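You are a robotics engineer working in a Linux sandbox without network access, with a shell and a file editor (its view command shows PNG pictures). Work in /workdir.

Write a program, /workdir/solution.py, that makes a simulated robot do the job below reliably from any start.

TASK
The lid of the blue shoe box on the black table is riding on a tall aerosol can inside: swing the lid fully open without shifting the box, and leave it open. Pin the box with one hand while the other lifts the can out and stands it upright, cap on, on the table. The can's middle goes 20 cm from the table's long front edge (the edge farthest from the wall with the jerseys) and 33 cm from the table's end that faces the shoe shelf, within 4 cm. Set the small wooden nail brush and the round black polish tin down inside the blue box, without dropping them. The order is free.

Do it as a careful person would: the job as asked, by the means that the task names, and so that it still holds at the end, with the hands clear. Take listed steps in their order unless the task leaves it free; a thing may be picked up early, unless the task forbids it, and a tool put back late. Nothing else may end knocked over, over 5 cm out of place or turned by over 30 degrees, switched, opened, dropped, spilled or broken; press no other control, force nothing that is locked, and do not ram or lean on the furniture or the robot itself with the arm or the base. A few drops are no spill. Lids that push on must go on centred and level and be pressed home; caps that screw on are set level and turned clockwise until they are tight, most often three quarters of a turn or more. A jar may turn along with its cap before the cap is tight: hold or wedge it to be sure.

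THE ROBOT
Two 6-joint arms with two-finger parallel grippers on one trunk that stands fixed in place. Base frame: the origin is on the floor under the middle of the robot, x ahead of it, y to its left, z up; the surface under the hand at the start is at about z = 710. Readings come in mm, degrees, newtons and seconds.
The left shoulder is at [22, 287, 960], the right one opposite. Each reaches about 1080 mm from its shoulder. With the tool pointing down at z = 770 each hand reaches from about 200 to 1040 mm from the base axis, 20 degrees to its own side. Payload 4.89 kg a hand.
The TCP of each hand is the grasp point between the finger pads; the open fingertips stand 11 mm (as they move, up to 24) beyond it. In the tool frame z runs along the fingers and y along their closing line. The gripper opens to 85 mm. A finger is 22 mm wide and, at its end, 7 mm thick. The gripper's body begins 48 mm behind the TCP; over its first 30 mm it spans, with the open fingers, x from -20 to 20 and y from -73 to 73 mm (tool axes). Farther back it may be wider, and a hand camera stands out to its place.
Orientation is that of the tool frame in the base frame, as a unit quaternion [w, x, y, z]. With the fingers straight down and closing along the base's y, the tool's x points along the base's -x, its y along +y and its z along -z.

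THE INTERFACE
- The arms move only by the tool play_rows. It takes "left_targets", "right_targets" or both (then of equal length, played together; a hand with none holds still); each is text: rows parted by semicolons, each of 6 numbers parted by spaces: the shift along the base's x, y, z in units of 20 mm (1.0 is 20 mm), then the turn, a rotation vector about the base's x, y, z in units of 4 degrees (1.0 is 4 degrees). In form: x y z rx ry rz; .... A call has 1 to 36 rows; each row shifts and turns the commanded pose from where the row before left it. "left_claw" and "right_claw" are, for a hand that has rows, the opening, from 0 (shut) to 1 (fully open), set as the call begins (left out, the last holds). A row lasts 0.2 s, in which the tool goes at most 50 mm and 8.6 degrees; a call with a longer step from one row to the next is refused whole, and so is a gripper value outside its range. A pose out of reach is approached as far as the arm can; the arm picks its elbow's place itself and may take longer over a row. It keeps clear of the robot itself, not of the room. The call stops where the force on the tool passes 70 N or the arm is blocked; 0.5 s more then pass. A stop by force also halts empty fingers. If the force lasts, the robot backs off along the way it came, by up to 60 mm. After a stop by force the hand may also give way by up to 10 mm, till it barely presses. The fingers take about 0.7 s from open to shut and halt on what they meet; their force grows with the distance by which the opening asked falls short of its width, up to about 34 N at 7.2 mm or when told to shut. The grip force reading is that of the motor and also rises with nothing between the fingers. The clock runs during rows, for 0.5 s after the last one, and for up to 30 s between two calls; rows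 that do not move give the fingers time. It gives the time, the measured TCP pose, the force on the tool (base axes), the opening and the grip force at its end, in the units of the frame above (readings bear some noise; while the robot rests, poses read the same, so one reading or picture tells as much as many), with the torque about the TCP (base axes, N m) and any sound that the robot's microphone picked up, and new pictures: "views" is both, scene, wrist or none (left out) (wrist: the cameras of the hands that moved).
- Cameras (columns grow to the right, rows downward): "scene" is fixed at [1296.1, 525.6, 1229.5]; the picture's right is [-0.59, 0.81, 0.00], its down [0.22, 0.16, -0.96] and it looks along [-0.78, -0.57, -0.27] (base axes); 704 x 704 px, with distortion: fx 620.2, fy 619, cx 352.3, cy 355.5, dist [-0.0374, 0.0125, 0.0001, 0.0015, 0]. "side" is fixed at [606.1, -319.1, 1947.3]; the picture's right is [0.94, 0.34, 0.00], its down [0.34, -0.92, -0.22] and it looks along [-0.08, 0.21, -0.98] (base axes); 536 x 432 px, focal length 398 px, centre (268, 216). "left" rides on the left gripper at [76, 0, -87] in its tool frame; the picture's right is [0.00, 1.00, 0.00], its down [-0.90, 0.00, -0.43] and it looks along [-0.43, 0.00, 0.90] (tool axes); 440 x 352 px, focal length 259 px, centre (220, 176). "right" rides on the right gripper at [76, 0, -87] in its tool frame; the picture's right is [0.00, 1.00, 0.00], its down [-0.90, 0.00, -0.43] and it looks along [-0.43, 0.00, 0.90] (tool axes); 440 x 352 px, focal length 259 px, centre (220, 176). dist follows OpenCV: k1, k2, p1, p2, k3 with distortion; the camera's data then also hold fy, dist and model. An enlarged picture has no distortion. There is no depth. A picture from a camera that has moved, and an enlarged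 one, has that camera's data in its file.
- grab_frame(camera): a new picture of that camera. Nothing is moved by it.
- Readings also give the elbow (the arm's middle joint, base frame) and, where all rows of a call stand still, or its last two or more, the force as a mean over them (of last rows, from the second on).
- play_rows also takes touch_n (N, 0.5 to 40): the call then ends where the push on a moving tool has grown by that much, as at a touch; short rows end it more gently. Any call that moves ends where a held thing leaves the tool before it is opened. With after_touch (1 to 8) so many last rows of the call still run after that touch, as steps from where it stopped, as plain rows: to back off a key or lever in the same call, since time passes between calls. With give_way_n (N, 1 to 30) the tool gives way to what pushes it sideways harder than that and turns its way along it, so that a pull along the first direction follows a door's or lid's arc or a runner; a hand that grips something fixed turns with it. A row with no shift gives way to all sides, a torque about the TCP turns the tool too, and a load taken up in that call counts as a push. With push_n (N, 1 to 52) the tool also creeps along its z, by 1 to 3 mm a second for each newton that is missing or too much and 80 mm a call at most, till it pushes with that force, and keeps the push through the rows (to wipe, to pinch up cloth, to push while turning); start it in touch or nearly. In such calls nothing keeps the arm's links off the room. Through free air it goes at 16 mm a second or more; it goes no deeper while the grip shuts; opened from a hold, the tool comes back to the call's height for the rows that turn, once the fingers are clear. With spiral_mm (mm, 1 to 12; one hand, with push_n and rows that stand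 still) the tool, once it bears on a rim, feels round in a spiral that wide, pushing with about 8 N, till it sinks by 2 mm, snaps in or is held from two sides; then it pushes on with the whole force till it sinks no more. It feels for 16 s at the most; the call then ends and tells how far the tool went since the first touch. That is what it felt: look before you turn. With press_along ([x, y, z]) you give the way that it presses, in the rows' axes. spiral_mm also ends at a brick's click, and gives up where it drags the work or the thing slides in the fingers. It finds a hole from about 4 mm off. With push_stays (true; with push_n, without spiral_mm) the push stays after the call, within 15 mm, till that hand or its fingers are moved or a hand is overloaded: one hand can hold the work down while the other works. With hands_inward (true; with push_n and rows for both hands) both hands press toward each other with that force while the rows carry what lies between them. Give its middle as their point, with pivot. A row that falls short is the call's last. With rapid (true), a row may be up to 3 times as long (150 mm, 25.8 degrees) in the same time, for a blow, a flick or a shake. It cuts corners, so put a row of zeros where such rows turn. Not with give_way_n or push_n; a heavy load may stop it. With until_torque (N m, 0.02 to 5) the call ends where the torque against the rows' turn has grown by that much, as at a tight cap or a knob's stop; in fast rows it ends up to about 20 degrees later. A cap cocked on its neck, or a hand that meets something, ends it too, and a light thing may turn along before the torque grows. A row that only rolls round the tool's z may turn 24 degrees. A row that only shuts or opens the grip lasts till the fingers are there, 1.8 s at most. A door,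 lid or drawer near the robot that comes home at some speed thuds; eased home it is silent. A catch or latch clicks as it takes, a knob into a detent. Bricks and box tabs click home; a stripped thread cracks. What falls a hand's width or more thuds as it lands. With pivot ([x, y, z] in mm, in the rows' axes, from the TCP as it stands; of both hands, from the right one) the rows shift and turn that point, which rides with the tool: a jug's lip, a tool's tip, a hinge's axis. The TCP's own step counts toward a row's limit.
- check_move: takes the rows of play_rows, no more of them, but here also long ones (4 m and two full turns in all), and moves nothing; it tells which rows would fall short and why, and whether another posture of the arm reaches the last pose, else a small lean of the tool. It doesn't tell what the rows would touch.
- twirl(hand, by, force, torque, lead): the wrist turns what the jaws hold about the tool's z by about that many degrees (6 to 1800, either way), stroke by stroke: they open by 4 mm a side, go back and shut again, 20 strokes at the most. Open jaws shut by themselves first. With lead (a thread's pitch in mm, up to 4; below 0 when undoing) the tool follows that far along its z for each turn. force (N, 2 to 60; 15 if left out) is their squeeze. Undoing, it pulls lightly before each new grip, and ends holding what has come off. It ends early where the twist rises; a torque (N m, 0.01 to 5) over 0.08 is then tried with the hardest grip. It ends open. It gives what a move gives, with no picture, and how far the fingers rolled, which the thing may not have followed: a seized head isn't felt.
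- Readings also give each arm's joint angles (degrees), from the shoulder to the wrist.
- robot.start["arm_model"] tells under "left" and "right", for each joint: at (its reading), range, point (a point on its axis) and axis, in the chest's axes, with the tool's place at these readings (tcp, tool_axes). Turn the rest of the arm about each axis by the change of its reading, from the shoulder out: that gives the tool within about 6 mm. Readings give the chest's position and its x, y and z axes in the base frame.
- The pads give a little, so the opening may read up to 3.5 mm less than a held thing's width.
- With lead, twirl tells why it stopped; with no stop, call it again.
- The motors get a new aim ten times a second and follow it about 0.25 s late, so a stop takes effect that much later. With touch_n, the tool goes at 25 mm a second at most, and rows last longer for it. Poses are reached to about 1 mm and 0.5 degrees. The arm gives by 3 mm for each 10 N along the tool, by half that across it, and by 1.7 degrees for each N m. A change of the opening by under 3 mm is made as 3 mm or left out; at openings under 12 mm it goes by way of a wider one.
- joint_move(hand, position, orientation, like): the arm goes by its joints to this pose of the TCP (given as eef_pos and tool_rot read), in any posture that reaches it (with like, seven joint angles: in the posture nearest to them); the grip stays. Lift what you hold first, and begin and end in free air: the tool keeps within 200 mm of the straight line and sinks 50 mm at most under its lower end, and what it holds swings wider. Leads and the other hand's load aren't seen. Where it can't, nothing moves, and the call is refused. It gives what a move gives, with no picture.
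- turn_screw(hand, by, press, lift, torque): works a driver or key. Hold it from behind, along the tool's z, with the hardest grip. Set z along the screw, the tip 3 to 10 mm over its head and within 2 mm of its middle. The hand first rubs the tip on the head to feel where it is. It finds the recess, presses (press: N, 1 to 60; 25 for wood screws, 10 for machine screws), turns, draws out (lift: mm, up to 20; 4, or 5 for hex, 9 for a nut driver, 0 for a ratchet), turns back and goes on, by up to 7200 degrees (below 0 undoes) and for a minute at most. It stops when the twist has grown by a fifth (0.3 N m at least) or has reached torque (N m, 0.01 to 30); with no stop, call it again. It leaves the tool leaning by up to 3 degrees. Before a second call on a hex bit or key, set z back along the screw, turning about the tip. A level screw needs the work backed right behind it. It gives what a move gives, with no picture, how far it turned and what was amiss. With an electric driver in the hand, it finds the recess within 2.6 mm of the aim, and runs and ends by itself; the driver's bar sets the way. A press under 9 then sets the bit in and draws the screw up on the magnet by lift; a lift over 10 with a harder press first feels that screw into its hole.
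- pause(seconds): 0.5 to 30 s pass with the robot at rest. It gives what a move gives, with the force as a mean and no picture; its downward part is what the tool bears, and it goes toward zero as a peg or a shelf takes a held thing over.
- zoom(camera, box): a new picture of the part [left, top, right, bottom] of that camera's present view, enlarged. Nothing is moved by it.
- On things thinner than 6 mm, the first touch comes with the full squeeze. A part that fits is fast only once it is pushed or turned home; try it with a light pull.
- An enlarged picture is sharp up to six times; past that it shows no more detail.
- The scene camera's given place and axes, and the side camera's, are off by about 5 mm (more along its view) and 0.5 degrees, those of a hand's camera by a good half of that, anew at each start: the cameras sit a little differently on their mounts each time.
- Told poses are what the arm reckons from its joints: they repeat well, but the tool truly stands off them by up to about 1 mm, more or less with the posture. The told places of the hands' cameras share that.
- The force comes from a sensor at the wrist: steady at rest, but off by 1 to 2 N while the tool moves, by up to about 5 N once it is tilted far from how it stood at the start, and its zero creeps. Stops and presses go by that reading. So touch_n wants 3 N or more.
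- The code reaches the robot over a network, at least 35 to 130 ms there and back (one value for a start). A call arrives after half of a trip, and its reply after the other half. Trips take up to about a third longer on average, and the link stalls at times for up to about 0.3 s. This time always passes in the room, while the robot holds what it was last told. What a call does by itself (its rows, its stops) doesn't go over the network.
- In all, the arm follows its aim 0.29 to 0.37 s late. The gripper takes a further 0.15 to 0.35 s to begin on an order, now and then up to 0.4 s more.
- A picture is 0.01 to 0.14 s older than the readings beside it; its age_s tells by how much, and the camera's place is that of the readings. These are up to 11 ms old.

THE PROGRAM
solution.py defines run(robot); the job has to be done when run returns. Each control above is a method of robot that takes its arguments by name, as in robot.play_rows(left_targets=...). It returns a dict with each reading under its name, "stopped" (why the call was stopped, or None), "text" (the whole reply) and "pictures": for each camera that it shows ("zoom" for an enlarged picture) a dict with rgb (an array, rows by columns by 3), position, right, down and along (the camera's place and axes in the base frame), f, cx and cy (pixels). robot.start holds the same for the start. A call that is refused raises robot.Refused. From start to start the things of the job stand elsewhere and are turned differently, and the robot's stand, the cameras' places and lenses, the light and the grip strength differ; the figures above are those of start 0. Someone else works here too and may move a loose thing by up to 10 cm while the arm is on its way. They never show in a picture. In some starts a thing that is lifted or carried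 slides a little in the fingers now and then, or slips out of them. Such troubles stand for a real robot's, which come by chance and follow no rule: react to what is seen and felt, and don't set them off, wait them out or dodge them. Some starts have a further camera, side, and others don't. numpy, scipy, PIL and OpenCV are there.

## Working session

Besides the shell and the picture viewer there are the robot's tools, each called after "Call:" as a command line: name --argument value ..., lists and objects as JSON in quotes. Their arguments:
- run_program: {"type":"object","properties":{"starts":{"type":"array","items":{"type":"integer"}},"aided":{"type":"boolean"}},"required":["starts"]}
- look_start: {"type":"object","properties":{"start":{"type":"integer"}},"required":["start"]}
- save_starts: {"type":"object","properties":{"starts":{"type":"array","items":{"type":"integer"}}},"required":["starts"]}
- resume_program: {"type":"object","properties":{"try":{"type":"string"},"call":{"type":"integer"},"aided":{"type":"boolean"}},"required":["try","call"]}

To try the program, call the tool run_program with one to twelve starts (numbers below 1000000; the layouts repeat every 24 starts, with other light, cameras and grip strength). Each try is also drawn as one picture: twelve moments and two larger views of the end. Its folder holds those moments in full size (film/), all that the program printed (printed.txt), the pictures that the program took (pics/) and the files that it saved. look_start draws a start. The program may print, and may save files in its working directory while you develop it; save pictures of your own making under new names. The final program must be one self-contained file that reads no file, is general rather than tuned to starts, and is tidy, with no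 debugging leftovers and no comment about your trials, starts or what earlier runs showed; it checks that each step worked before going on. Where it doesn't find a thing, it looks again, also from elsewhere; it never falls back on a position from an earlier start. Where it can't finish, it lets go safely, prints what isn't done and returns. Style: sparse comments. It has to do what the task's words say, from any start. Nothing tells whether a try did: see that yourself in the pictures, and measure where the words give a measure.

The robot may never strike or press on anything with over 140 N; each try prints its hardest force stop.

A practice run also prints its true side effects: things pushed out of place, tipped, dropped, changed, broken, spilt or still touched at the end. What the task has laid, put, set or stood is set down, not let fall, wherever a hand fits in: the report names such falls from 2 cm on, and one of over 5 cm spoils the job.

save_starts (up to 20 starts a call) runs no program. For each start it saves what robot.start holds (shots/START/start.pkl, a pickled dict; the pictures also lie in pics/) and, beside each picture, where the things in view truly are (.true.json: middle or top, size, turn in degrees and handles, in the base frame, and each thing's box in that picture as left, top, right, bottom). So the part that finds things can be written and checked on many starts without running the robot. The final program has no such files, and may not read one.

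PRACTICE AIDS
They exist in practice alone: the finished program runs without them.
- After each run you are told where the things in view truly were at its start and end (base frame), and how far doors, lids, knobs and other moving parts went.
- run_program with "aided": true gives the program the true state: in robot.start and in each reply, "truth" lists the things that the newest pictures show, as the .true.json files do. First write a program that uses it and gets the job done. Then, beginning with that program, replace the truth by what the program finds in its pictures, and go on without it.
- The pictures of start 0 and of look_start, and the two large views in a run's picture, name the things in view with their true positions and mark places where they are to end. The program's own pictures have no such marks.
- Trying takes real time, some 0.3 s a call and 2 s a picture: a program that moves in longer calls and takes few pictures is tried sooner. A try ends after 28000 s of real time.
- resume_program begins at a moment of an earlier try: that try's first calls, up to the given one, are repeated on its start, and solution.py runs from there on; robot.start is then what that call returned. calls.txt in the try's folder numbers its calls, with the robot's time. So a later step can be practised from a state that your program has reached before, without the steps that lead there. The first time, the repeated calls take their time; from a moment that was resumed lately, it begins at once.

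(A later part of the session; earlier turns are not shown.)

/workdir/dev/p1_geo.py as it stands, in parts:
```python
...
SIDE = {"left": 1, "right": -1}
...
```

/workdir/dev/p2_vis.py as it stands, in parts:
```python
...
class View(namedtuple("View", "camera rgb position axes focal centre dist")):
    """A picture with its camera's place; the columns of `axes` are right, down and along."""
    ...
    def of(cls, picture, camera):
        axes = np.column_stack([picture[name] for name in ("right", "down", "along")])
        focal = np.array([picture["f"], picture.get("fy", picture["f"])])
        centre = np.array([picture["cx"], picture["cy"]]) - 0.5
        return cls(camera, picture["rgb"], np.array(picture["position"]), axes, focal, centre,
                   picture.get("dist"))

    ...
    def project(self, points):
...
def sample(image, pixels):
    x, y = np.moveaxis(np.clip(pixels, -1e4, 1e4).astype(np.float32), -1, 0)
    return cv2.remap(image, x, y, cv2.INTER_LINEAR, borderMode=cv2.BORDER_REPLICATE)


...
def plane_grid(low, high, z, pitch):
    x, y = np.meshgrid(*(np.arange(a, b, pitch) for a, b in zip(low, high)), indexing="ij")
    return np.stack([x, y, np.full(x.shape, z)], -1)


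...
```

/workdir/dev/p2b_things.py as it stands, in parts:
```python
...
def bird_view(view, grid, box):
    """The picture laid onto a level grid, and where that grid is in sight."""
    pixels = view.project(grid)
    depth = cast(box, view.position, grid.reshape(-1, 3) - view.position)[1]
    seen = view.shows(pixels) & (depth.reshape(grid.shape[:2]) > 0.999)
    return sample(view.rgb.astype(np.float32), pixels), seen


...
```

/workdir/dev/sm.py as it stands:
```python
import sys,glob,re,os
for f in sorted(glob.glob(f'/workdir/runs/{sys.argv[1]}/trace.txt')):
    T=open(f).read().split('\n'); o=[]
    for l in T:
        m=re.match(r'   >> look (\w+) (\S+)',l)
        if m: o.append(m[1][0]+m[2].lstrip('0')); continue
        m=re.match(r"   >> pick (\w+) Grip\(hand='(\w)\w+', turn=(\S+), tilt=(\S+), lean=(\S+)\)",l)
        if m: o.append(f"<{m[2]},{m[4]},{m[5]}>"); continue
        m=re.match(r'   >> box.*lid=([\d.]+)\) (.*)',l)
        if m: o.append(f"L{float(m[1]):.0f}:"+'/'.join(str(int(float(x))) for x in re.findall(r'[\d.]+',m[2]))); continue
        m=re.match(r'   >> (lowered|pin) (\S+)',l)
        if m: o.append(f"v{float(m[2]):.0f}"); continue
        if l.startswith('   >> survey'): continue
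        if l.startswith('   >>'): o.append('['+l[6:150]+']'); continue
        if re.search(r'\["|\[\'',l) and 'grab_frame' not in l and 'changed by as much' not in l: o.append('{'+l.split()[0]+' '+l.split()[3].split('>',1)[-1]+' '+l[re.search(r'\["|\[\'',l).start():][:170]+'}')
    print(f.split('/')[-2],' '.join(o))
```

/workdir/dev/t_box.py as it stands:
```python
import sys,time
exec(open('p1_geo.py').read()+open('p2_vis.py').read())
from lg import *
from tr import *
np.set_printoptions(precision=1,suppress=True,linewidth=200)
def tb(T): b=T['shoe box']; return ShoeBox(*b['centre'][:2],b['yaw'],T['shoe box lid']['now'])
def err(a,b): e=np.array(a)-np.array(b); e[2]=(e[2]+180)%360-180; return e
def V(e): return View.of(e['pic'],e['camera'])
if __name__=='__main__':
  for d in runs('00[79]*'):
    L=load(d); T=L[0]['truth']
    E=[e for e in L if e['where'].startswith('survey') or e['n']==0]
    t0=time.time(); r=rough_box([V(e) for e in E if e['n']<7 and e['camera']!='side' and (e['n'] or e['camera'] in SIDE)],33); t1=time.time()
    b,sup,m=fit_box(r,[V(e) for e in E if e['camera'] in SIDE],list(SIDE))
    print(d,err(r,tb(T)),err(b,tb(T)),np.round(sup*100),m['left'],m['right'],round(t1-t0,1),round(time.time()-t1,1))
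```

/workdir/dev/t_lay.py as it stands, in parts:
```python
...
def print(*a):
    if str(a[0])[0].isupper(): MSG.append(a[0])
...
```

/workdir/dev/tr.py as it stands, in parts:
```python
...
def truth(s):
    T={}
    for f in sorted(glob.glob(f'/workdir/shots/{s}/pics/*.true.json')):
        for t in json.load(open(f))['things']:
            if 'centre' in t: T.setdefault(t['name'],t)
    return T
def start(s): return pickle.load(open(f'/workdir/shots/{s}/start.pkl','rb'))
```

View /workdir/dev/v.png

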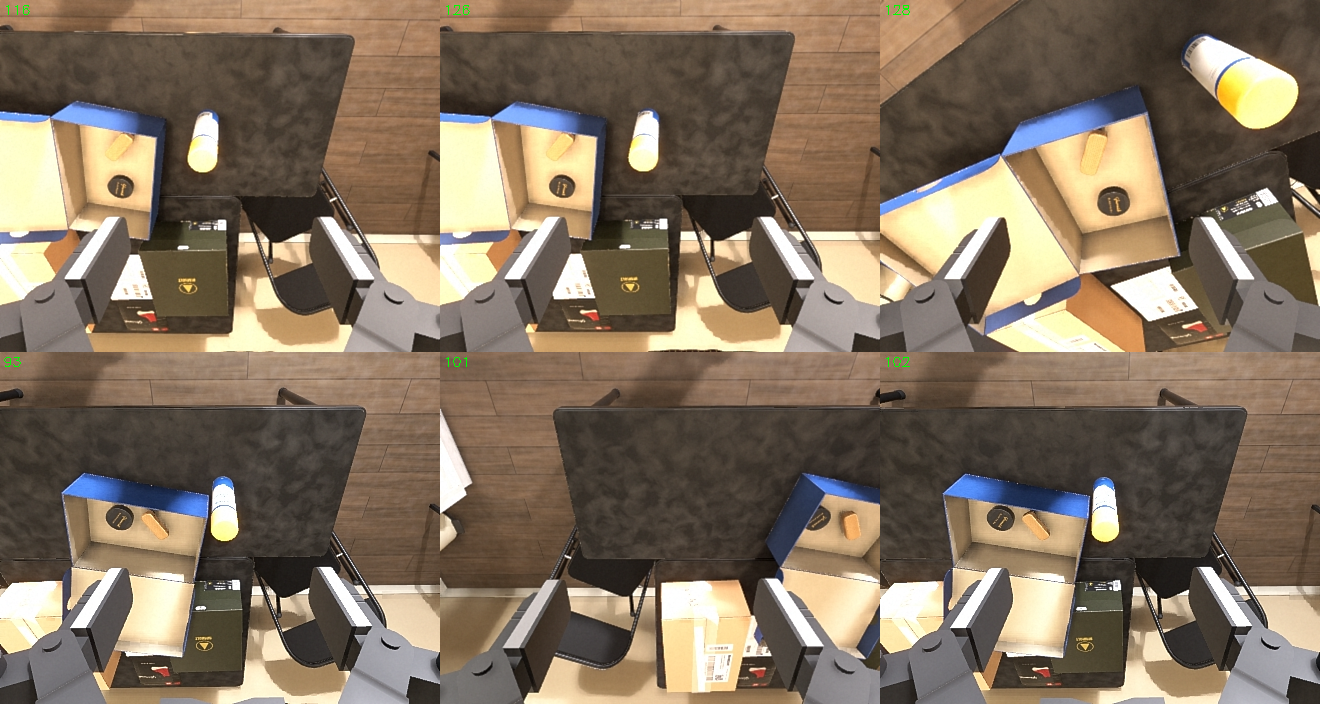

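Call:
save_starts --starts '[7200,7201,7202,7203,7204,7205,7206,7207,7208,7209,7210,7211,7212,7213,7214,7215,7216,7217,7218,7219]'

```text
shots/7200: start.pkl, pics/000_scene.true.json, pics/000_right.true.json, pics/000_left.true.json, pics/000_side.true.json
shots/7201: start.pkl, pics/000_scene.true.json, pics/000_right.true.json, pics/000_left.true.json, pics/000_side.true.json
shots/7202: start.pkl, pics/000_scene.true.json, pics/000_right.true.json, pics/000_left.true.json, pics/000_side.true.json
shots/7203: start.pkl, pics/000_scene.true.json, pics/000_right.true.json, pics/000_left.true.json, pics/000_side.true.json
shots/7204: start.pkl, pics/000_scene.true.json, pics/000_right.true.json, pics/000_left.true.json, pics/000_side.true.json
shots/7205: start.pkl, pics/000_scene.true.json, pics/000_right.true.json, pics/000_left.true.json, pics/000_side.true.json
shots/7206: start.pkl, pics/000_scene.true.json, pics/000_right.true.json, pics/000_left.true.json, pics/000_side.true.json
shots/7207: start.pkl, pics/000_scene.true.json, pics/000_right.true.json, pics/000_left.true.json, pics/000_side.true.json
shots/7208: start.pkl, pics/000_scene.true.json, pics/000_right.true.json, pics/000_left.true.json, pics/000_side.true.json
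shots/7209: start.pkl, pics/000_scene.true.json, pics/000_right.true.json, pics/000_left.true.json, pics/000_side.true.json
shots/7210: start.pkl, pics/000_scene.true.json, pics/000_right.true.json, pics/000_left.true.json, pics/000_side.true.json
shots/7211: start.pkl, pics/000_scene.true.json, pics/000_right.true.json, pics/000_left.true.json, pics/000_side.true.json
shots/7212: start.pkl, pics/000_scene.true.json, pics/000_right.true.json, pics/000_left.true.json, pics/000_side.true.json
shots/7213: start.pkl, pics/000_scene.true.json, pics/000_right.true.json, pics/000_left.true.json, pics/000_side.true.json
shots/7214: start.pkl, pics/000_scene.true.json, pics/000_right.true.json, pics/000_left.true.json, pics/000_side.true.json
shots/7215: start.pkl, pics/000_scene.true.json, pics/000_right.true.json, pics/000_left.true.json, pics/000_side.true.json
shots/7216: start.pkl, pics/000_scene.true.json, pics/000_right.true.json, pics/000_left.true.json, pics/000_side.true.json
shots/7217: start.pkl, pics/000_scene.true.json, pics/000_right.true.json, pics/000_left.true.json, pics/000_side.true.json
shots/7218: start.pkl, pics/000_scene.true.json, pics/000_right.true.json, pics/000_left.true.json, pics/000_side.true.json
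shots/7219: start.pkl, pics/000_scene.true.json, pics/000_right.true.json, pics/000_left.true.json, pics/000_side.true.json
```

```bash
cd /workdir/dev; cat t_things.py; cat tr.py; df -h /workdir | tail -1
```

```text
from t_box import *
exec(open('p2b_things.py').read())
import pickle,os
N={'can': 'air freshener can', 'tin': 'sealed tin of shoe polish', 'brush': 'nail brush'}
def tp(T,n):
    t=T[N[n]]; return Place(at_height(t['centre'], t['foot_top_z'][0]), t['yaw'] if n == 'brush' else 0)
def mounts(d,L):
    f=f'/workdir/runs/{d}/mounts.pkl'
    if not os.path.exists(f):
        E=[e for e in L if e['where'].startswith('survey') or e['n']==0]
        b,sup,m=fit_box(tb(L[0]['truth']),[V(e) for e in E if e['camera'] in SIDE],list(SIDE))
        pickle.dump(m,open(f,'wb'))
    return pickle.load(open(f,'rb'))
import json,glob,pickle,numpy as np
def truth(s):
    T={}
    for f in sorted(glob.glob(f'/workdir/shots/{s}/pics/*.true.json')):
        for t in json.load(open(f))['things']:
            if 'centre' in t: T.setdefault(t['name'],t)
    return T
def start(s): return pickle.load(open(f'/workdir/shots/{s}/start.pkl','rb'))
/dev/vda        252G  2.8G   79G   4% /
```

Call:
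save_starts --starts '[7220,7221,7222,7223,7224,7225,7226,7227,7228,7229,7230,7231,7232,7233,7234,7235,7236,7237,7238,7239]'

```text
shots/7220: start.pkl, pics/000_scene.true.json, pics/000_right.true.json, pics/000_left.true.json, pics/000_side.true.json
shots/7221: start.pkl, pics/000_scene.true.json, pics/000_right.true.json, pics/000_left.true.json, pics/000_side.true.json
shots/7222: start.pkl, pics/000_scene.true.json, pics/000_right.true.json, pics/000_left.true.json, pics/000_side.true.json
shots/7223: start.pkl, pics/000_scene.true.json, pics/000_right.true.json, pics/000_left.true.json, pics/000_side.true.json
shots/7224: start.pkl, pics/000_scene.true.json, pics/000_right.true.json, pics/000_left.true.json, pics/000_side.true.json
shots/7225: start.pkl, pics/000_scene.true.json, pics/000_right.true.json, pics/000_left.true.json, pics/000_side.true.json
shots/7226: start.pkl, pics/000_scene.true.json, pics/000_right.true.json, pics/000_left.true.json, pics/000_side.true.json
shots/7227: start.pkl, pics/000_scene.true.json, pics/000_right.true.json, pics/000_left.true.json, pics/000_side.true.json
shots/7228: start.pkl, pics/000_scene.true.json, pics/000_right.true.json, pics/000_left.true.json, pics/000_side.true.json
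shots/7229: start.pkl, pics/000_scene.true.json, pics/000_right.true.json, pics/000_left.true.json, pics/000_side.true.json
shots/7230: start.pkl, pics/000_scene.true.json, pics/000_right.true.json, pics/000_left.true.json, pics/000_side.true.json
shots/7231: start.pkl, pics/000_scene.true.json, pics/000_right.true.json, pics/000_left.true.json, pics/000_side.true.json
shots/7232: start.pkl, pics/000_scene.true.json, pics/000_right.true.json, pics/000_left.true.json, pics/000_side.true.json
shots/7233: start.pkl, pics/000_scene.true.json, pics/000_right.true.json, pics/000_left.true.json, pics/000_side.true.json
shots/7234: start.pkl, pics/000_scene.true.json, pics/000_right.true.json, pics/000_left.true.json, pics/000_side.true.json
shots/7235: start.pkl, pics/000_scene.true.json, pics/000_right.true.json, pics/000_left.true.json, pics/000_side.true.json
shots/7236: start.pkl, pics/000_scene.true.json, pics/000_right.true.json, pics/000_left.true.json, pics/000_side.true.json
shots/7237: start.pkl, pics/000_scene.true.json, pics/000_right.true.json, pics/000_left.true.json, pics/000_side.true.json
shots/7238: start.pkl, pics/000_scene.true.json, pics/000_right.true.json, pics/000_left.true.json, pics/000_side.true.json
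shots/7239: start.pkl, pics/000_scene.true.json, pics/000_right.true.json, pics/000_left.true.json, pics/000_side.true.json
```

Call:
save_starts --starts '[7240,7241,7242,7243,7244,7245,7246,7247,7248,7249,7250,7251,7252,7253,7254,7255,7256,7257,7258,7259]'

```text
shots/7240: start.pkl, pics/000_scene.true.json, pics/000_right.true.json, pics/000_left.true.json, pics/000_side.true.json
shots/7241: start.pkl, pics/000_scene.true.json, pics/000_right.true.json, pics/000_left.true.json, pics/000_side.true.json
shots/7242: start.pkl, pics/000_scene.true.json, pics/000_right.true.json, pics/000_left.true.json, pics/000_side.true.json
shots/7243: start.pkl, pics/000_scene.true.json, pics/000_right.true.json, pics/000_left.true.json, pics/000_side.true.json
shots/7244: start.pkl, pics/000_scene.true.json, pics/000_right.true.json, pics/000_left.true.json, pics/000_side.true.json
shots/7245: start.pkl, pics/000_scene.true.json, pics/000_right.true.json, pics/000_left.true.json, pics/000_side.true.json
shots/7246: start.pkl, pics/000_scene.true.json, pics/000_right.true.json, pics/000_left.true.json, pics/000_side.true.json
shots/7247: start.pkl, pics/000_scene.true.json, pics/000_right.true.json, pics/000_left.true.json, pics/000_side.true.json
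shots/7248: start.pkl, pics/000_scene.true.json, pics/000_right.true.json, pics/000_left.true.json, pics/000_side.true.json
shots/7249: start.pkl, pics/000_scene.true.json, pics/000_right.true.json, pics/000_left.true.json, pics/000_side.true.json
shots/7250: start.pkl, pics/000_scene.true.json, pics/000_right.true.json, pics/000_left.true.json, pics/000_side.true.json
shots/7251: start.pkl, pics/000_scene.true.json, pics/000_right.true.json, pics/000_left.true.json, pics/000_side.true.json
shots/7252: start.pkl, pics/000_scene.true.json, pics/000_right.true.json, pics/000_left.true.json, pics/000_side.true.json
shots/7253: start.pkl, pics/000_scene.true.json, pics/000_right.true.json, pics/000_left.true.json, pics/000_side.true.json
shots/7254: start.pkl, pics/000_scene.true.json, pics/000_right.true.json, pics/000_left.true.json, pics/000_side.true.json
shots/7255: start.pkl, pics/000_scene.true.json, pics/000_right.true.json, pics/000_left.true.json, pics/000_side.true.json
shots/7256: start.pkl, pics/000_scene.true.json, pics/000_right.true.json, pics/000_left.true.json, pics/000_side.true.json
shots/7257: start.pkl, pics/000_scene.true.json, pics/000_right.true.json, pics/000_left.true.json, pics/000_side.true.json
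shots/7258: start.pkl, pics/000_scene.true.json, pics/000_right.true.json, pics/000_left.true.json, pics/000_side.true.json
shots/7259: start.pkl, pics/000_scene.true.json, pics/000_right.true.json, pics/000_left.true.json, pics/000_side.true.json
```

Call:
save_starts --starts '[7260,7261,7262,7263,7264,7265,7266,7267,7268,7269,7270,7271,7272,7273,7274,7275,7276,7277,7278,7279]'

```text
shots/7260: start.pkl, pics/000_scene.true.json, pics/000_right.true.json, pics/000_left.true.json, pics/000_side.true.json
shots/7261: start.pkl, pics/000_scene.true.json, pics/000_right.true.json, pics/000_left.true.json, pics/000_side.true.json
shots/7262: start.pkl, pics/000_scene.true.json, pics/000_right.true.json, pics/000_left.true.json, pics/000_side.true.json
shots/7263: start.pkl, pics/000_scene.true.json, pics/000_right.true.json, pics/000_left.true.json, pics/000_side.true.json
shots/7264: start.pkl, pics/000_scene.true.json, pics/000_right.true.json, pics/000_left.true.json, pics/000_side.true.json
shots/7265: start.pkl, pics/000_scene.true.json, pics/000_right.true.json, pics/000_left.true.json, pics/000_side.true.json
shots/7266: start.pkl, pics/000_scene.true.json, pics/000_right.true.json, pics/000_left.true.json, pics/000_side.true.json
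shots/7267: start.pkl, pics/000_scene.true.json, pics/000_right.true.json, pics/000_left.true.json, pics/000_side.true.json
shots/7268: start.pkl, pics/000_scene.true.json, pics/000_right.true.json, pics/000_left.true.json, pics/000_side.true.json
shots/7269: start.pkl, pics/000_scene.true.json, pics/000_right.true.json, pics/000_left.true.json, pics/000_side.true.json
shots/7270: start.pkl, pics/000_scene.true.json, pics/000_right.true.json, pics/000_left.true.json, pics/000_side.true.json
shots/7271: start.pkl, pics/000_scene.true.json, pics/000_right.true.json, pics/000_left.true.json, pics/000_side.true.json
shots/7272: start.pkl, pics/000_scene.true.json, pics/000_right.true.json, pics/000_left.true.json, pics/000_side.true.json
shots/7273: start.pkl, pics/000_scene.true.json, pics/000_right.true.json, pics/000_left.true.json, pics/000_side.true.json
shots/7274: start.pkl, pics/000_scene.true.json, pics/000_right.true.json, pics/000_left.true.json, pics/000_side.true.json
shots/7275: start.pkl, pics/000_scene.true.json, pics/000_right.true.json, pics/000_left.true.json, pics/000_side.true.json
shots/7276: start.pkl, pics/000_scene.true.json, pics/000_right.true.json, pics/000_left.true.json, pics/000_side.true.json
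shots/7277: start.pkl, pics/000_scene.true.json, pics/000_right.true.json, pics/000_left.true.json, pics/000_side.true.json
shots/7278: start.pkl, pics/000_scene.true.json, pics/000_right.true.json, pics/000_left.true.json, pics/000_side.true.json
shots/7279: start.pkl, pics/000_scene.true.json, pics/000_right.true.json, pics/000_left.true.json, pics/000_side.true.json
```

Call:
save_starts --starts '[7280,7281,7282,7283,7284,7285,7286,7287,7288,7289,7290,7291,7292,7293,7294,7295,7296,7297,7298,7299]'

```text
shots/7280: start.pkl, pics/000_scene.true.json, pics/000_right.true.json, pics/000_left.true.json, pics/000_side.true.json
shots/7281: start.pkl, pics/000_scene.true.json, pics/000_right.true.json, pics/000_left.true.json, pics/000_side.true.json
shots/7282: start.pkl, pics/000_scene.true.json, pics/000_right.true.json, pics/000_left.true.json, pics/000_side.true.json
shots/7283: start.pkl, pics/000_scene.true.json, pics/000_right.true.json, pics/000_left.true.json, pics/000_side.true.json
shots/7284: start.pkl, pics/000_scene.true.json, pics/000_right.true.json, pics/000_left.true.json, pics/000_side.true.json
shots/7285: start.pkl, pics/000_scene.true.json, pics/000_right.true.json, pics/000_left.true.json, pics/000_side.true.json
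shots/7286: start.pkl, pics/000_scene.true.json, pics/000_right.true.json, pics/000_left.true.json, pics/000_side.true.json
shots/7287: start.pkl, pics/000_scene.true.json, pics/000_right.true.json, pics/000_left.true.json, pics/000_side.true.json
shots/7288: start.pkl, pics/000_scene.true.json, pics/000_right.true.json, pics/000_left.true.json, pics/000_side.true.json
shots/7289: start.pkl, pics/000_scene.true.json, pics/000_right.true.json, pics/000_left.true.json, pics/000_side.true.json
shots/7290: start.pkl, pics/000_scene.true.json, pics/000_right.true.json, pics/000_left.true.json, pics/000_side.true.json
shots/7291: start.pkl, pics/000_scene.true.json, pics/000_right.true.json, pics/000_left.true.json, pics/000_side.true.json
shots/7292: start.pkl, pics/000_scene.true.json, pics/000_right.true.json, pics/000_left.true.json, pics/000_side.true.json
shots/7293: start.pkl, pics/000_scene.true.json, pics/000_right.true.json, pics/000_left.true.json, pics/000_side.true.json
shots/7294: start.pkl, pics/000_scene.true.json, pics/000_right.true.json, pics/000_left.true.json, pics/000_side.true.json
shots/7295: start.pkl, pics/000_scene.true.json, pics/000_right.true.json, pics/000_left.true.json, pics/000_side.true.json
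shots/7296: start.pkl, pics/000_scene.true.json, pics/000_right.true.json, pics/000_left.true.json, pics/000_side.true.json
shots/7297: start.pkl, pics/000_scene.true.json, pics/000_right.true.json, pics/000_left.true.json, pics/000_side.true.json
shots/7298: start.pkl, pics/000_scene.true.json, pics/000_right.true.json, pics/000_left.true.json, pics/000_side.true.json
shots/7299: start.pkl, pics/000_scene.true.json, pics/000_right.true.json, pics/000_left.true.json, pics/000_side.true.json
```

```bash
cd /workdir/dev; cat > t_light.py <<'E'
from t_things import *
rows=[]
for s in range(7200,7300):
    st=start(s); T=truth(s); t=T['black table']['centre']; b=tb(T)
    for c in SIDE:
        v=View.of(st['pictures'][c],c)
        g=plane_grid((t[0]-640,t[1]-600),(t[0]-500,t[1]+600),710,4)
        rgb,seen=bird_view(v,g,b); m=np.median(rgb[seen],0)
        gr=v.rgb[...,1].astype(np.float32); hi=np.abs(gr-cv2.GaussianBlur(gr,(0,0),1.2))
        noise=np.median(sample(hi,v.project(g))[seen]); sharp=np.percentile(hi,99.5)/m[1]
        rows.append((s,c[0],m[1],m[0]/m[2],m[1]*2/(m[0]+m[2]),noise/m[1],sharp))
for k,n in enumerate(('bright','warm','green','noise','sharp'),2):
    r=sorted(rows,key=lambda r:r[k]); f=lambda r:f'{r[0]}{r[1]}:{r[k]:.3g}'
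    print(n,*map(f,r[:5]),'|',f(r[len(r)//2]),'|',*map(f,r[-6:]))
E
python3 t_light.py; wc -l /tmp/l2.txt; grep -v '\[\]$' /tmp/l2.txt | cut -c1-250
```

```text
bright 7236r:35.6 7248r:37.4 7211r:38.5 7287r:39.4 7277r:39.6 | 7271l:49.8 | 7244l:66.8 7262l:67 7299l:70.7 7291l:71.1 7250l:72.1 7217r:91.1
warm 7228l:1.18 7244r:1.23 7251l:1.24 7257l:1.25 7224l:1.25 | 7205r:1.48 | 7227l:1.66 7276r:1.66 7259l:1.67 7232l:1.68 7266r:1.69 7287l:1.73
green 7239r:0.964 7287l:0.976 7283r:0.976 7211l:0.979 7293l:0.981 | 7214l:1.01 | 7224r:1.04 7270r:1.04 7257l:1.04 7228l:1.05 7286r:1.05 7244r:1.06
noise 7291l:0.00847 7241r:0.00929 7206l:0.0101 7216r:0.0101 7258l:0.0101 | 7238l:0.0182 | 7259r:0.0316 7256l:0.0317 7234l:0.0321 7272r:0.0331 7201r:0.034 7277r:0.0403
sharp 7206r:0.363 7232r:0.412 7262l:0.42 7284r:0.425 7241r:0.428 | 7257r:0.82 | 7230l:1.41 7272l:1.43 7267r:1.43 7239r:1.45 7218r:1.47 7222r:1.8
418 /tmp/l2.txt
```

Call:
run_program --starts '[7217,7250,7291,7299,7236,7228,7244,7287,7266,7277,7206,7232]' --aided true

```text
start 7217: the program ran to its end; ended at 299 s after 114 calls; force stops 0; side effects: none; picture: runs/022_start7217/film.png
truly, at the start (base frame, mm): shoe box lid middle [620.0, 35.0, 896.0], turned to 33.3 degrees (shut 0.0, open 165.0); shoe box middle [622.0, 39.0, 769.0], turned 62.0 degrees; air freshener can middle [653.0, 96.0, 810.0], turned 152.0 degrees; black table middle [1015.0, -50.0, 355.0], turned -90.0 degrees; nail brush middle [796.0, -281.0, 727.0], turned 81.0 degrees; blue shoe box top [622.0, 39.0, 713.0], turned 62.0 degrees; sealed tin of shoe polish middle [707.0, -294.0, 721.0], turned 62.0 degrees; lid middle [653.0, 96.0, 903.0], turned 152.0 degrees
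truly, at the end (base frame, mm): shoe box lid middle [511.0, -168.0, 867.0], turned to 165.0 degrees (shut 0.0, open 165.0); shoe box middle [622.0, 39.0, 769.0], turned 62.0 degrees; air freshener can middle [557.0, 274.0, 807.0], turned 152.0 degrees; black table middle [1015.0, -50.0, 355.0], turned -90.0 degrees; nail brush middle [560.0, 73.0, 730.0], turned 120.0 degrees; blue shoe box top [622.0, 39.0, 713.0], turned 62.0 degrees; sealed tin of shoe polish middle [686.0, 5.0, 724.0], turned 61.0 degrees; lid middle [557.0, 274.0, 900.0], turned 152.0 degrees
truly, parts that move: shoe box lid turns from 0 (shut) to 165 (open) degrees: 33.3 at the start, 33.3 to 165 on the way, 165 at the end; left long carton flap turns from 0 (shut) to 160 (open) degrees: 0 at the start, 0 to 0 on the way, 0 at the end; right long carton flap turns from 0 (shut) to 160 (open) degrees: 0 at the start, 0 to 0 on the way, 0 at the end; shoe box lid turns from 0 (shut) to 165 (open) degrees: 165 at the start, 165 to 165 on the way, 165 at the end; shoe box lid turns from 0 (shut) to 165 (open) degrees: -0 at the start, -0 to -0 on the way, -0 at the end; front short carton flap turns from 0 (shut) to 160 (open) degrees: -0 at the start, -0 to -0 on the way, -0 at the end

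start 7250: the program ran to its end; ended at 328 s after 129 calls; force stops 0; side effects: none; picture: runs/022_start7250/film.png
truly, at the start (base frame, mm): shoe box lid middle [689.0, 84.0, 896.0], turned to 33.3 degrees (shut 0.0, open 165.0); shoe box middle [686.0, 86.0, 769.0], turned 151.0 degrees; air freshener can middle [629.0, 117.0, 810.0], turned -119.0 degrees; black table middle [1015.0, 50.0, 355.0], turned -90.0 degrees; nail brush middle [637.0, -185.0, 727.0], turned 145.0 degrees; sealed tin of shoe polish middle [689.0, -354.0, 721.0], turned 177.0 degrees; lid middle [629.0, 117.0, 903.0], turned -119.0 degrees
truly, at the end (base frame, mm): shoe box lid middle [892.0, -29.0, 867.0], turned to 165.0 degrees (shut 0.0, open 165.0); shoe box middle [686.0, 86.0, 769.0], turned 151.0 degrees; air freshener can middle [559.0, 375.0, 807.0], turned -119.0 degrees; black table middle [1015.0, 50.0, 355.0], turned -90.0 degrees; nail brush middle [718.0, 147.0, 730.0], turned -165.0 degrees; blue shoe box top [686.0, 86.0, 713.0], turned 151.0 degrees; sealed tin of shoe polish middle [650.0, 25.0, 724.0], turned 87.0 degrees; lid middle [559.0, 375.0, 900.0], turned -119.0 degrees
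truly, parts that move: shoe box lid turns from 0 (shut) to 165 (open) degrees: 33.3 at the start, 33.3 to 165 on the way, 165 at the end; front short carton flap turns from 0 (shut) to 160 (open) degrees: -0 at the start, -0 to -0 on the way, -0 at the end; left long carton flap turns from 0 (shut) to 160 (open) degrees: 0 at the start, 0 to 0 on the way, 0 at the end; right long carton flap turns from 0 (shut) to 160 (open) degrees: 0 at the start, 0 to 0 on the way, 0 at the end; shoe box lid turns from 0 (shut) to 165 (open) degrees: 165 at the start, 165 to 165 on the way, 165 at the end; shoe box lid turns from 0 (shut) to 165 (open) degrees: -0 at the start, -0 to -0 on the way, -0 at the end

start 7291: the program ran to its end; ended at 574 s after 249 calls; force stops 0; side effects: none; picture: runs/022_start7291/film.png
truly, at the start (base frame, mm): shoe box lid middle [668.0, 81.0, 896.0], turned to 33.3 degrees (shut 0.0, open 165.0); shoe box middle [670.0, 84.0, 769.0], turned 57.0 degrees; air freshener can middle [706.0, 138.0, 810.0], turned 147.0 degrees; black table middle [1065.0, 50.0, 355.0], turned -90.0 degrees; nail brush middle [815.0, -379.0, 727.0], turned 92.0 degrees; blue shoe box top [670.0, 84.0, 713.0], turned 57.0 degrees; sealed tin of shoe polish middle [688.0, -212.0, 721.0], turned 67.0 degrees; lid middle [706.0, 138.0, 903.0], turned 147.0 degrees
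truly, at the end (base frame, mm): shoe box lid middle [541.0, -113.0, 867.0], turned to 165.0 degrees (shut 0.0, open 165.0); shoe box middle [670.0, 84.0, 769.0], turned 57.0 degrees; air freshener can middle [607.0, 376.0, 807.0], turned 147.0 degrees; black table middle [1065.0, 50.0, 355.0], turned -90.0 degrees; nail brush middle [611.0, 124.0, 730.0], turned -60.0 degrees; blue shoe box top [670.0, 84.0, 713.0], turned 57.0 degrees; sealed tin of shoe polish middle [731.0, 46.0, 724.0], turned 67.0 degrees; lid middle [607.0, 376.0, 900.0], turned 147.0 degrees
truly, parts that move: shoe box lid turns from 0 (shut) to 165 (open) degrees: 33.3 at the start, 33.3 to 165 on the way, 165 at the end; front short carton flap turns from 0 (shut) to 160 (open) degrees: -0 at the start, -0 to -0 on the way, -0 at the end; left long carton flap turns from 0 (shut) to 160 (open) degrees: 0 at the start, 0 to 0 on the way, 0 at the end; shoe box lid turns from 0 (shut) to 165 (open) degrees: 165 at the start, 165 to 165 on the way, 165 at the end; shoe box lid turns from 0 (shut) to 165 (open) degrees: -0 at the start, -0 to -0 on the way, -0 at the end; right long carton flap turns from 0 (shut) to 160 (open) degrees: 0 at the start, 0 to 0 on the way, 0 at the end
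Drawing back, as the can is nowhere to be seen.
Drawing back, as the can is nowhere to be seen.
Drawing back, as the can is nowhere to be seen.

start 7299: the program ran to its end; ended at 373 s after 154 calls; force stops 0; side effects: none; picture: runs/022_start7299/film.png
truly, at the start (base frame, mm): shoe box lid middle [692.0, 7.0, 896.0], turned to 33.3 degrees (shut 0.0, open 165.0); shoe box middle [696.0, 8.0, 769.0], turned 6.0 degrees; air freshener can middle [761.0, 15.0, 810.0], turned 96.0 degrees; black table middle [1065.0, -50.0, 355.0], turned -90.0 degrees; nail brush middle [782.0, -251.0, 727.0], turned 61.0 degrees; sealed tin of shoe polish middle [731.0, -444.0, 721.0], turned 57.0 degrees
truly, at the end (base frame, mm): shoe box lid middle [462.0, -16.0, 867.0], turned to 165.0 degrees (shut 0.0, open 165.0); shoe box middle [696.0, 8.0, 769.0], turned 6.0 degrees; air freshener can middle [607.0, 280.0, 807.0], turned 96.0 degrees; black table middle [1065.0, -50.0, 355.0], turned -90.0 degrees; nail brush middle [690.0, 81.0, 730.0], turned 60.0 degrees; blue shoe box top [696.0, 8.0, 713.0], turned 6.0 degrees; sealed tin of shoe polish middle [704.0, -64.0, 724.0], turned -3.0 degrees; lid middle [607.0, 280.0, 900.0], turned 96.0 degrees
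truly, parts that move: shoe box lid turns from 0 (shut) to 165 (open) degrees: 33.3 at the start, 33.3 to 165 on the way, 165 at the end; left long carton flap turns from 0 (shut) to 160 (open) degrees: 0 at the start, 0 to 0 on the way, 0 at the end; right long carton flap turns from 0 (shut) to 160 (open) degrees: 0 at the start, 0 to 0 on the way, 0 at the end; shoe box lid turns from 0 (shut) to 165 (open) degrees: 165 at the start, 165 to 165 on the way, 165 at the end; shoe box lid turns from 0 (shut) to 165 (open) degrees: -0 at the start, -0 to -0 on the way, -0 at the end; front short carton flap turns from 0 (shut) to 160 (open) degrees: -0 at the start, -0 to -0 on the way, -0 at the end
Drawing back, as the can is nowhere to be seen.

start 7236: the program ran to its end; ended at 283 s after 108 calls; force stops 0; side effects: none; picture: runs/022_start7236/film.png
truly, at the start (base frame, mm): shoe box lid middle [691.0, 40.0, 896.0], turned to 33.3 degrees (shut 0.0, open 165.0); shoe box middle [687.0, 39.0, 769.0], turned -158.0 degrees; air freshener can middle [627.0, 15.0, 810.0], turned -68.0 degrees; black table middle [1065.0, 0.0, 355.0], turned -90.0 degrees; nail brush middle [880.0, -261.0, 727.0], turned -141.0 degrees; blue shoe box top [687.0, 39.0, 713.0], turned -158.0 degrees; sealed tin of shoe polish middle [710.0, -287.0, 721.0], turned 79.0 degrees
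truly, at the end (base frame, mm): shoe box lid middle [906.0, 126.0, 867.0], turned to 165.0 degrees (shut 0.0, open 165.0); shoe box middle [687.0, 39.0, 769.0], turned -158.0 degrees; air freshener can middle [608.0, 327.0, 807.0], turned -99.0 degrees; black table middle [1065.0, 0.0, 355.0], turned -90.0 degrees; nail brush middle [661.0, 106.0, 730.0], turned -105.0 degrees; blue shoe box top [687.0, 39.0, 713.0], turned -158.0 degrees; sealed tin of shoe polish middle [712.0, -26.0, 724.0], turned 42.0 degrees; lid middle [608.0, 327.0, 900.0], turned -99.0 degrees
truly, parts that move: shoe box lid turns from 0 (shut) to 165 (open) degrees: 33.3 at the start, 33.3 to 165 on the way, 165 at the end; shoe box lid turns from 0 (shut) to 165 (open) degrees: 109 at the start, 109 to 165 on the way, 165 at the end; shoe box lid turns from 0 (shut) to 165 (open) degrees: -0 at the start, -0 to -0 on the way, -0 at the end; left long carton flap turns from 0 (shut) to 160 (open) degrees: 0 at the start, 0 to 0 on the way, 0 at the end; right long carton flap turns from 0 (shut) to 160 (open) degrees: 0 at the start, 0 to 0 on the way, 0 at the end

start 7228: the program ran to its end; ended at 348 s after 128 calls; force stops 0; side effects: none; picture: runs/022_start7228/film.png
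truly, at the start (base frame, mm): shoe box lid middle [695.0, 73.0, 896.0], turned to 33.3 degrees (shut 0.0, open 165.0); shoe box middle [696.0, 77.0, 769.0], turned 79.0 degrees; air freshener can middle [708.0, 141.0, 810.0], turned 169.0 degrees; black table middle [1015.0, 0.0, 355.0], turned -90.0 degrees; nail brush middle [665.0, -415.0, 727.0], turned -68.0 degrees; blue shoe box top [696.0, 77.0, 713.0], turned 79.0 degrees; sealed tin of shoe polish middle [678.0, -235.0, 721.0], turned -34.0 degrees
truly, at the end (base frame, mm): shoe box lid middle [651.0, -154.0, 867.0], turned to 165.0 degrees (shut 0.0, open 165.0); shoe box middle [696.0, 77.0, 769.0], turned 79.0 degrees; air freshener can middle [555.0, 326.0, 807.0], turned 169.0 degrees; black table middle [1015.0, 0.0, 355.0], turned -90.0 degrees; nail brush middle [624.0, 92.0, 730.0], turned 135.0 degrees; blue shoe box top [696.0, 77.0, 713.0], turned 79.0 degrees; sealed tin of shoe polish middle [763.0, 62.0, 724.0], turned -16.0 degrees; lid middle [555.0, 326.0, 900.0], turned 169.0 degrees
truly, parts that move: shoe box lid turns from 0 (shut) to 165 (open) degrees: 33.3 at the start, 33.3 to 165 on the way, 165 at the end; shoe box lid turns from 0 (shut) to 165 (open) degrees: 165 at the start, 165 to 165 on the way, 165 at the end; shoe box lid turns from 0 (shut) to 165 (open) degrees: -0 at the start, -0 to -0 on the way, -0 at the end; left long carton flap turns from 0 (shut) to 160 (open) degrees: 0 at the start, 0 to 0 on the way, 0 at the end

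start 7244: the program ran to its end; ended at 308 s after 116 calls; force stops 0; side effects: none; picture: runs/022_start7244/film.png
truly, at the start (base frame, mm): shoe box lid middle [651.0, 38.0, 896.0], turned to 33.3 degrees (shut 0.0, open 165.0); shoe box middle [648.0, 40.0, 769.0], turned 154.0 degrees; air freshener can middle [590.0, 69.0, 810.0], turned -116.0 degrees; black table middle [1015.0, 0.0, 355.0], turned -90.0 degrees; nail brush middle [692.0, -235.0, 727.0], turned 14.0 degrees; sealed tin of shoe polish middle [623.0, -389.0, 721.0], turned -98.0 degrees; lid middle [590.0, 69.0, 903.0], turned -116.0 degrees
truly, at the end (base frame, mm): shoe box lid middle [859.0, -65.0, 867.0], turned to 165.0 degrees (shut 0.0, open 165.0); shoe box middle [648.0, 39.0, 769.0], turned 154.0 degrees; air freshener can middle [557.0, 325.0, 807.0], turned -117.0 degrees; black table middle [1015.0, 0.0, 355.0], turned -90.0 degrees; nail brush middle [616.0, -21.0, 730.0], turned -75.0 degrees; blue shoe box top [648.0, 39.0, 713.0], turned 154.0 degrees; sealed tin of shoe polish middle [678.0, 103.0, 724.0], turned -68.0 degrees; lid middle [557.0, 325.0, 900.0], turned -117.0 degrees
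truly, parts that move: shoe box lid turns from 0 (shut) to 165 (open) degrees: 33.3 at the start, 33.3 to 165 on the way, 165 at the end; left long carton flap turns from 0 (shut) to 160 (open) degrees: 0 at the start, 0 to 0 on the way, 0 at the end; right long carton flap turns from 0 (shut) to 160 (open) degrees: 0 at the start, 0 to 0 on the way, 0 at the end; shoe box lid turns from 0 (shut) to 165 (open) degrees: 165 at the start, 165 to 165 on the way, 165 at the end; shoe box lid turns from 0 (shut) to 165 (open) degrees: -0 at the start, -0 to -0 on the way, -0 at the end

start 7287: the program ran to its end; ended at 253 s after 93 calls; force stops 0; side effects: none; picture: runs/022_start7287/film.png
truly, at the start (base frame, mm): shoe box lid middle [759.0, -33.0, 896.0], turned to 33.3 degrees (shut 0.0, open 165.0); shoe box middle [763.0, -32.0, 769.0], turned 19.0 degrees; air freshener can middle [824.0, -11.0, 810.0], turned 109.0 degrees; black table middle [1065.0, 0.0, 355.0], turned -90.0 degrees; nail brush middle [863.0, -311.0, 727.0], turned 176.0 degrees; sealed tin of shoe polish middle [675.0, -370.0, 721.0], turned -129.0 degrees
truly, at the end (base frame, mm): shoe box lid middle [541.0, -109.0, 867.0], turned to 165.0 degrees (shut 0.0, open 165.0); shoe box middle [763.0, -32.0, 769.0], turned 19.0 degrees; air freshener can middle [607.0, 327.0, 807.0], turned 94.0 degrees; black table middle [1065.0, 0.0, 355.0], turned -90.0 degrees; nail brush middle [740.0, 35.0, 730.0], turned -105.0 degrees; blue shoe box top [763.0, -32.0, 713.0], turned 19.0 degrees; sealed tin of shoe polish middle [786.0, -97.0, 724.0], turned -174.0 degrees; lid middle [607.0, 327.0, 900.0], turned 94.0 degrees
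truly, parts that move: shoe box lid turns from 0 (shut) to 165 (open) degrees: 33.3 at the start, 33.3 to 165 on the way, 165 at the end; front short carton flap turns from 0 (shut) to 160 (open) degrees: -0 at the start, -0 to -0 on the way, -0 at the end; left long carton flap turns from 0 (shut) to 160 (open) degrees: 0 at the start, 0 to 0 on the way, 0 at the end; right long carton flap turns from 0 (shut) to 160 (open) degrees: 0 at the start, 0 to 0 on the way, 0 at the end; shoe box lid turns from 0 (shut) to 165 (open) degrees: 165 at the start, 165 to 165 on the way, 165 at the end; shoe box lid turns from 0 (shut) to 165 (open) degrees: -0 at the start, -0 to -0 on the way, -0 at the end

start 7266: the program ran to its end; ended at 257 s after 99 calls; force stops 0; side effects: none; picture: runs/022_start7266/film.png
truly, at the start (base frame, mm): shoe box lid middle [662.0, 109.0, 896.0], turned to 33.3 degrees (shut 0.0, open 165.0); shoe box middle [666.0, 108.0, 769.0], turned -19.0 degrees; air freshener can middle [728.0, 87.0, 810.0], turned 71.0 degrees; black table middle [1015.0, 50.0, 355.0], turned -90.0 degrees; nail brush middle [833.0, -203.0, 727.0], turned -97.0 degrees; blue shoe box top [666.0, 108.0, 713.0], turned -19.0 degrees; sealed tin of shoe polish middle [661.0, -234.0, 721.0], turned 7.0 degrees; lid middle [728.0, 87.0, 903.0], turned 71.0 degrees
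truly, at the end (base frame, mm): shoe box lid middle [443.0, 183.0, 867.0], turned to 165.0 degrees (shut 0.0, open 165.0); shoe box middle [666.0, 108.0, 769.0], turned -19.0 degrees; air freshener can middle [558.0, 376.0, 807.0], turned 71.0 degrees; black table middle [1015.0, 50.0, 355.0], turned -90.0 degrees; nail brush middle [726.0, 161.0, 730.0], turned -120.0 degrees; blue shoe box top [666.0, 108.0, 713.0], turned -19.0 degrees; sealed tin of shoe polish middle [643.0, 43.0, 724.0], turned -66.0 degrees; lid middle [558.0, 376.0, 900.0], turned 71.0 degrees
truly, parts that move: shoe box lid turns from 0 (shut) to 165 (open) degrees: 33.3 at the start, 33.3 to 165 on the way, 165 at the end; shoe box lid turns from 0 (shut) to 165 (open) degrees: 33.3 at the start, 33.3 to 165 on the way, 165 at the end; shoe box lid turns from 0 (shut) to 165 (open) degrees: -0 at the start, -0 to -0 on the way, -0 at the end; front short carton flap turns from 0 (shut) to 160 (open) degrees: -0 at the start, -0 to -0 on the way, -0 at the end; left long carton flap turns from 0 (shut) to 160 (open) degrees: 0 at the start, 0 to 0 on the way, 0 at the end; right long carton flap turns from 0 (shut) to 160 (open) degrees: 0 at the start, 0 to 0 on the way, 0 at the end

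start 7277: the program ran to its end; ended at 254 s after 93 calls; force stops 0; side effects: none; picture: runs/022_start7277/film.png
truly, at the start (base frame, mm): shoe box lid middle [634.0, 44.0, 896.0], turned to 33.3 degrees (shut 0.0, open 165.0); shoe box middle [638.0, 45.0, 769.0], turned 14.0 degrees; air freshener can middle [701.0, 60.0, 810.0], turned 104.0 degrees; black table middle [1015.0, -50.0, 355.0], turned -90.0 degrees; nail brush middle [639.0, -465.0, 727.0], turned 145.0 degrees; sealed tin of shoe polish middle [642.0, -303.0, 721.0], turned -6.0 degrees
truly, at the end (base frame, mm): shoe box lid middle [410.0, -10.0, 867.0], turned to 165.0 degrees (shut 0.0, open 165.0); shoe box middle [638.0, 45.0, 769.0], turned 14.0 degrees; air freshener can middle [555.0, 281.0, 807.0], turned 104.0 degrees; black table middle [1015.0, -50.0, 355.0], turned -90.0 degrees; nail brush middle [622.0, 116.0, 730.0], turned -105.0 degrees; blue shoe box top [638.0, 45.0, 713.0], turned 14.0 degrees; sealed tin of shoe polish middle [654.0, -23.0, 724.0], turned -51.0 degrees; lid middle [555.0, 281.0, 900.0], turned 104.0 degrees
truly, parts that move: shoe box lid turns from 0 (shut) to 165 (open) degrees: 33.3 at the start, 33.3 to 165 on the way, 165 at the end; left long carton flap turns from 0 (shut) to 160 (open) degrees: 0 at the start, 0 to 0 on the way, 0 at the end; right long carton flap turns from 0 (shut) to 160 (open) degrees: 0 at the start, 0 to 0 on the way, 0 at the end; shoe box lid turns from 0 (shut) to 165 (open) degrees: 165 at the start, 165 to 165 on the way, 165 at the end; shoe box lid turns from 0 (shut) to 165 (open) degrees: -0 at the start, -0 to -0 on the way, -0 at the end

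start 7206: the program ran to its end; ended at 254 s after 98 calls; force stops 0; side effects: none; picture: runs/022_start7206/film.png
truly, at the start (base frame, mm): shoe box lid middle [608.0, 62.0, 896.0], turned to 33.3 degrees (shut 0.0, open 165.0); shoe box middle [604.0, 63.0, 769.0], turned 174.0 degrees; air freshener can middle [539.0, 69.0, 810.0], turned -96.0 degrees; black table middle [965.0, 0.0, 355.0], turned -90.0 degrees; nail brush middle [596.0, -378.0, 727.0], turned 57.0 degrees; sealed tin of shoe polish middle [626.0, -262.0, 721.0], turned 133.0 degrees; lid middle [539.0, 69.0, 903.0], turned -96.0 degrees
truly, at the end (base frame, mm): shoe box lid middle [838.0, 39.0, 867.0], turned to 165.0 degrees (shut 0.0, open 165.0); shoe box middle [604.0, 63.0, 769.0], turned 174.0 degrees; air freshener can middle [515.0, 328.0, 807.0], turned -95.0 degrees; black table middle [965.0, 0.0, 355.0], turned -90.0 degrees; nail brush middle [597.0, -5.0, 730.0], turned -60.0 degrees; blue shoe box top [604.0, 63.0, 713.0], turned 174.0 degrees; sealed tin of shoe polish middle [612.0, 132.0, 724.0], turned -166.0 degrees; lid middle [515.0, 328.0, 900.0], turned -95.0 degrees
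truly, parts that move: shoe box lid turns from 0 (shut) to 165 (open) degrees: 33.3 at the start, 33.3 to 165 on the way, 165 at the end; shoe box lid turns from 0 (shut) to 165 (open) degrees: 111.8 at the start, 111.8 to 165 on the way, 165 at the end; shoe box lid turns from 0 (shut) to 165 (open) degrees: -0 at the start, -0 to -0 on the way, -0 at the end; shoe box lid turns from 0 (shut) to 165 (open) degrees: 165 at the start, 165 to 165 on the way, 165 at the end

start 7232: the program ran to its end; ended at 552 s after 261 calls; force stops 0; side effects: none; picture: runs/022_start7232/film.png
truly, at the start (base frame, mm): shoe box lid middle [740.0, 38.0, 896.0], turned to 33.3 degrees (shut 0.0, open 165.0); shoe box middle [736.0, 37.0, 769.0], turned -162.0 degrees; air freshener can middle [674.0, 16.0, 810.0], turned -72.0 degrees; black table middle [1065.0, 0.0, 355.0], turned -90.0 degrees; nail brush middle [811.0, -235.0, 727.0], turned -149.0 degrees; blue shoe box top [736.0, 37.0, 713.0], turned -162.0 degrees; sealed tin of shoe polish middle [768.0, -377.0, 721.0], turned 87.0 degrees; lid middle [674.0, 16.0, 903.0], turned -72.0 degrees
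truly, at the end (base frame, mm): shoe box lid middle [959.0, 111.0, 867.0], turned to 165.0 degrees (shut 0.0, open 165.0); shoe box middle [736.0, 37.0, 769.0], turned -162.0 degrees; air freshener can middle [605.0, 323.0, 807.0], turned -72.0 degrees; black table middle [1065.0, 0.0, 355.0], turned -90.0 degrees; nail brush middle [714.0, 108.0, 730.0], turned -105.0 degrees; blue shoe box top [736.0, 37.0, 713.0], turned -162.0 degrees; sealed tin of shoe polish middle [758.0, -29.0, 724.0], turned 57.0 degrees; lid middle [605.0, 323.0, 900.0], turned -72.0 degrees
truly, parts that move: shoe box lid turns from 0 (shut) to 165 (open) degrees: 33.3 at the start, 33.3 to 165 on the way, 165 at the end; shoe box lid turns from 0 (shut) to 165 (open) degrees: 111.6 at the start, 111.6 to 165 on the way, 165 at the end; shoe box lid turns from 0 (shut) to 165 (open) degrees: -0 at the start, -0 to -0 on the way, -0 at the end; front short carton flap turns from 0 (shut) to 160 (open) degrees: -0 at the start, -0 to -0 on the way, -0 at the end; left long carton flap turns from 0 (shut) to 160 (open) degrees: 0 at the start, 0 to 0 on the way, 0 at the end; right long carton flap turns from 0 (shut) to 160 (open) degrees: 0 at the start, 0 to 0 on the way, 0 at the end
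Drawing back, as the can is nowhere to be seen.
Drawing back, as the can is nowhere to be seen.
Drawing back, as the can is nowhere to be seen.
Drawing back, as the can is nowhere to be seen.
Not done: the can does not stand in its place.
```

```bash
cd /workdir; python3 dev/sm.py '017_*' | sed 's/<r,0,0> //g; s/\[swing [a-z]* 161.0\] //' | cut -c10-400
```

```text
(no output)
```

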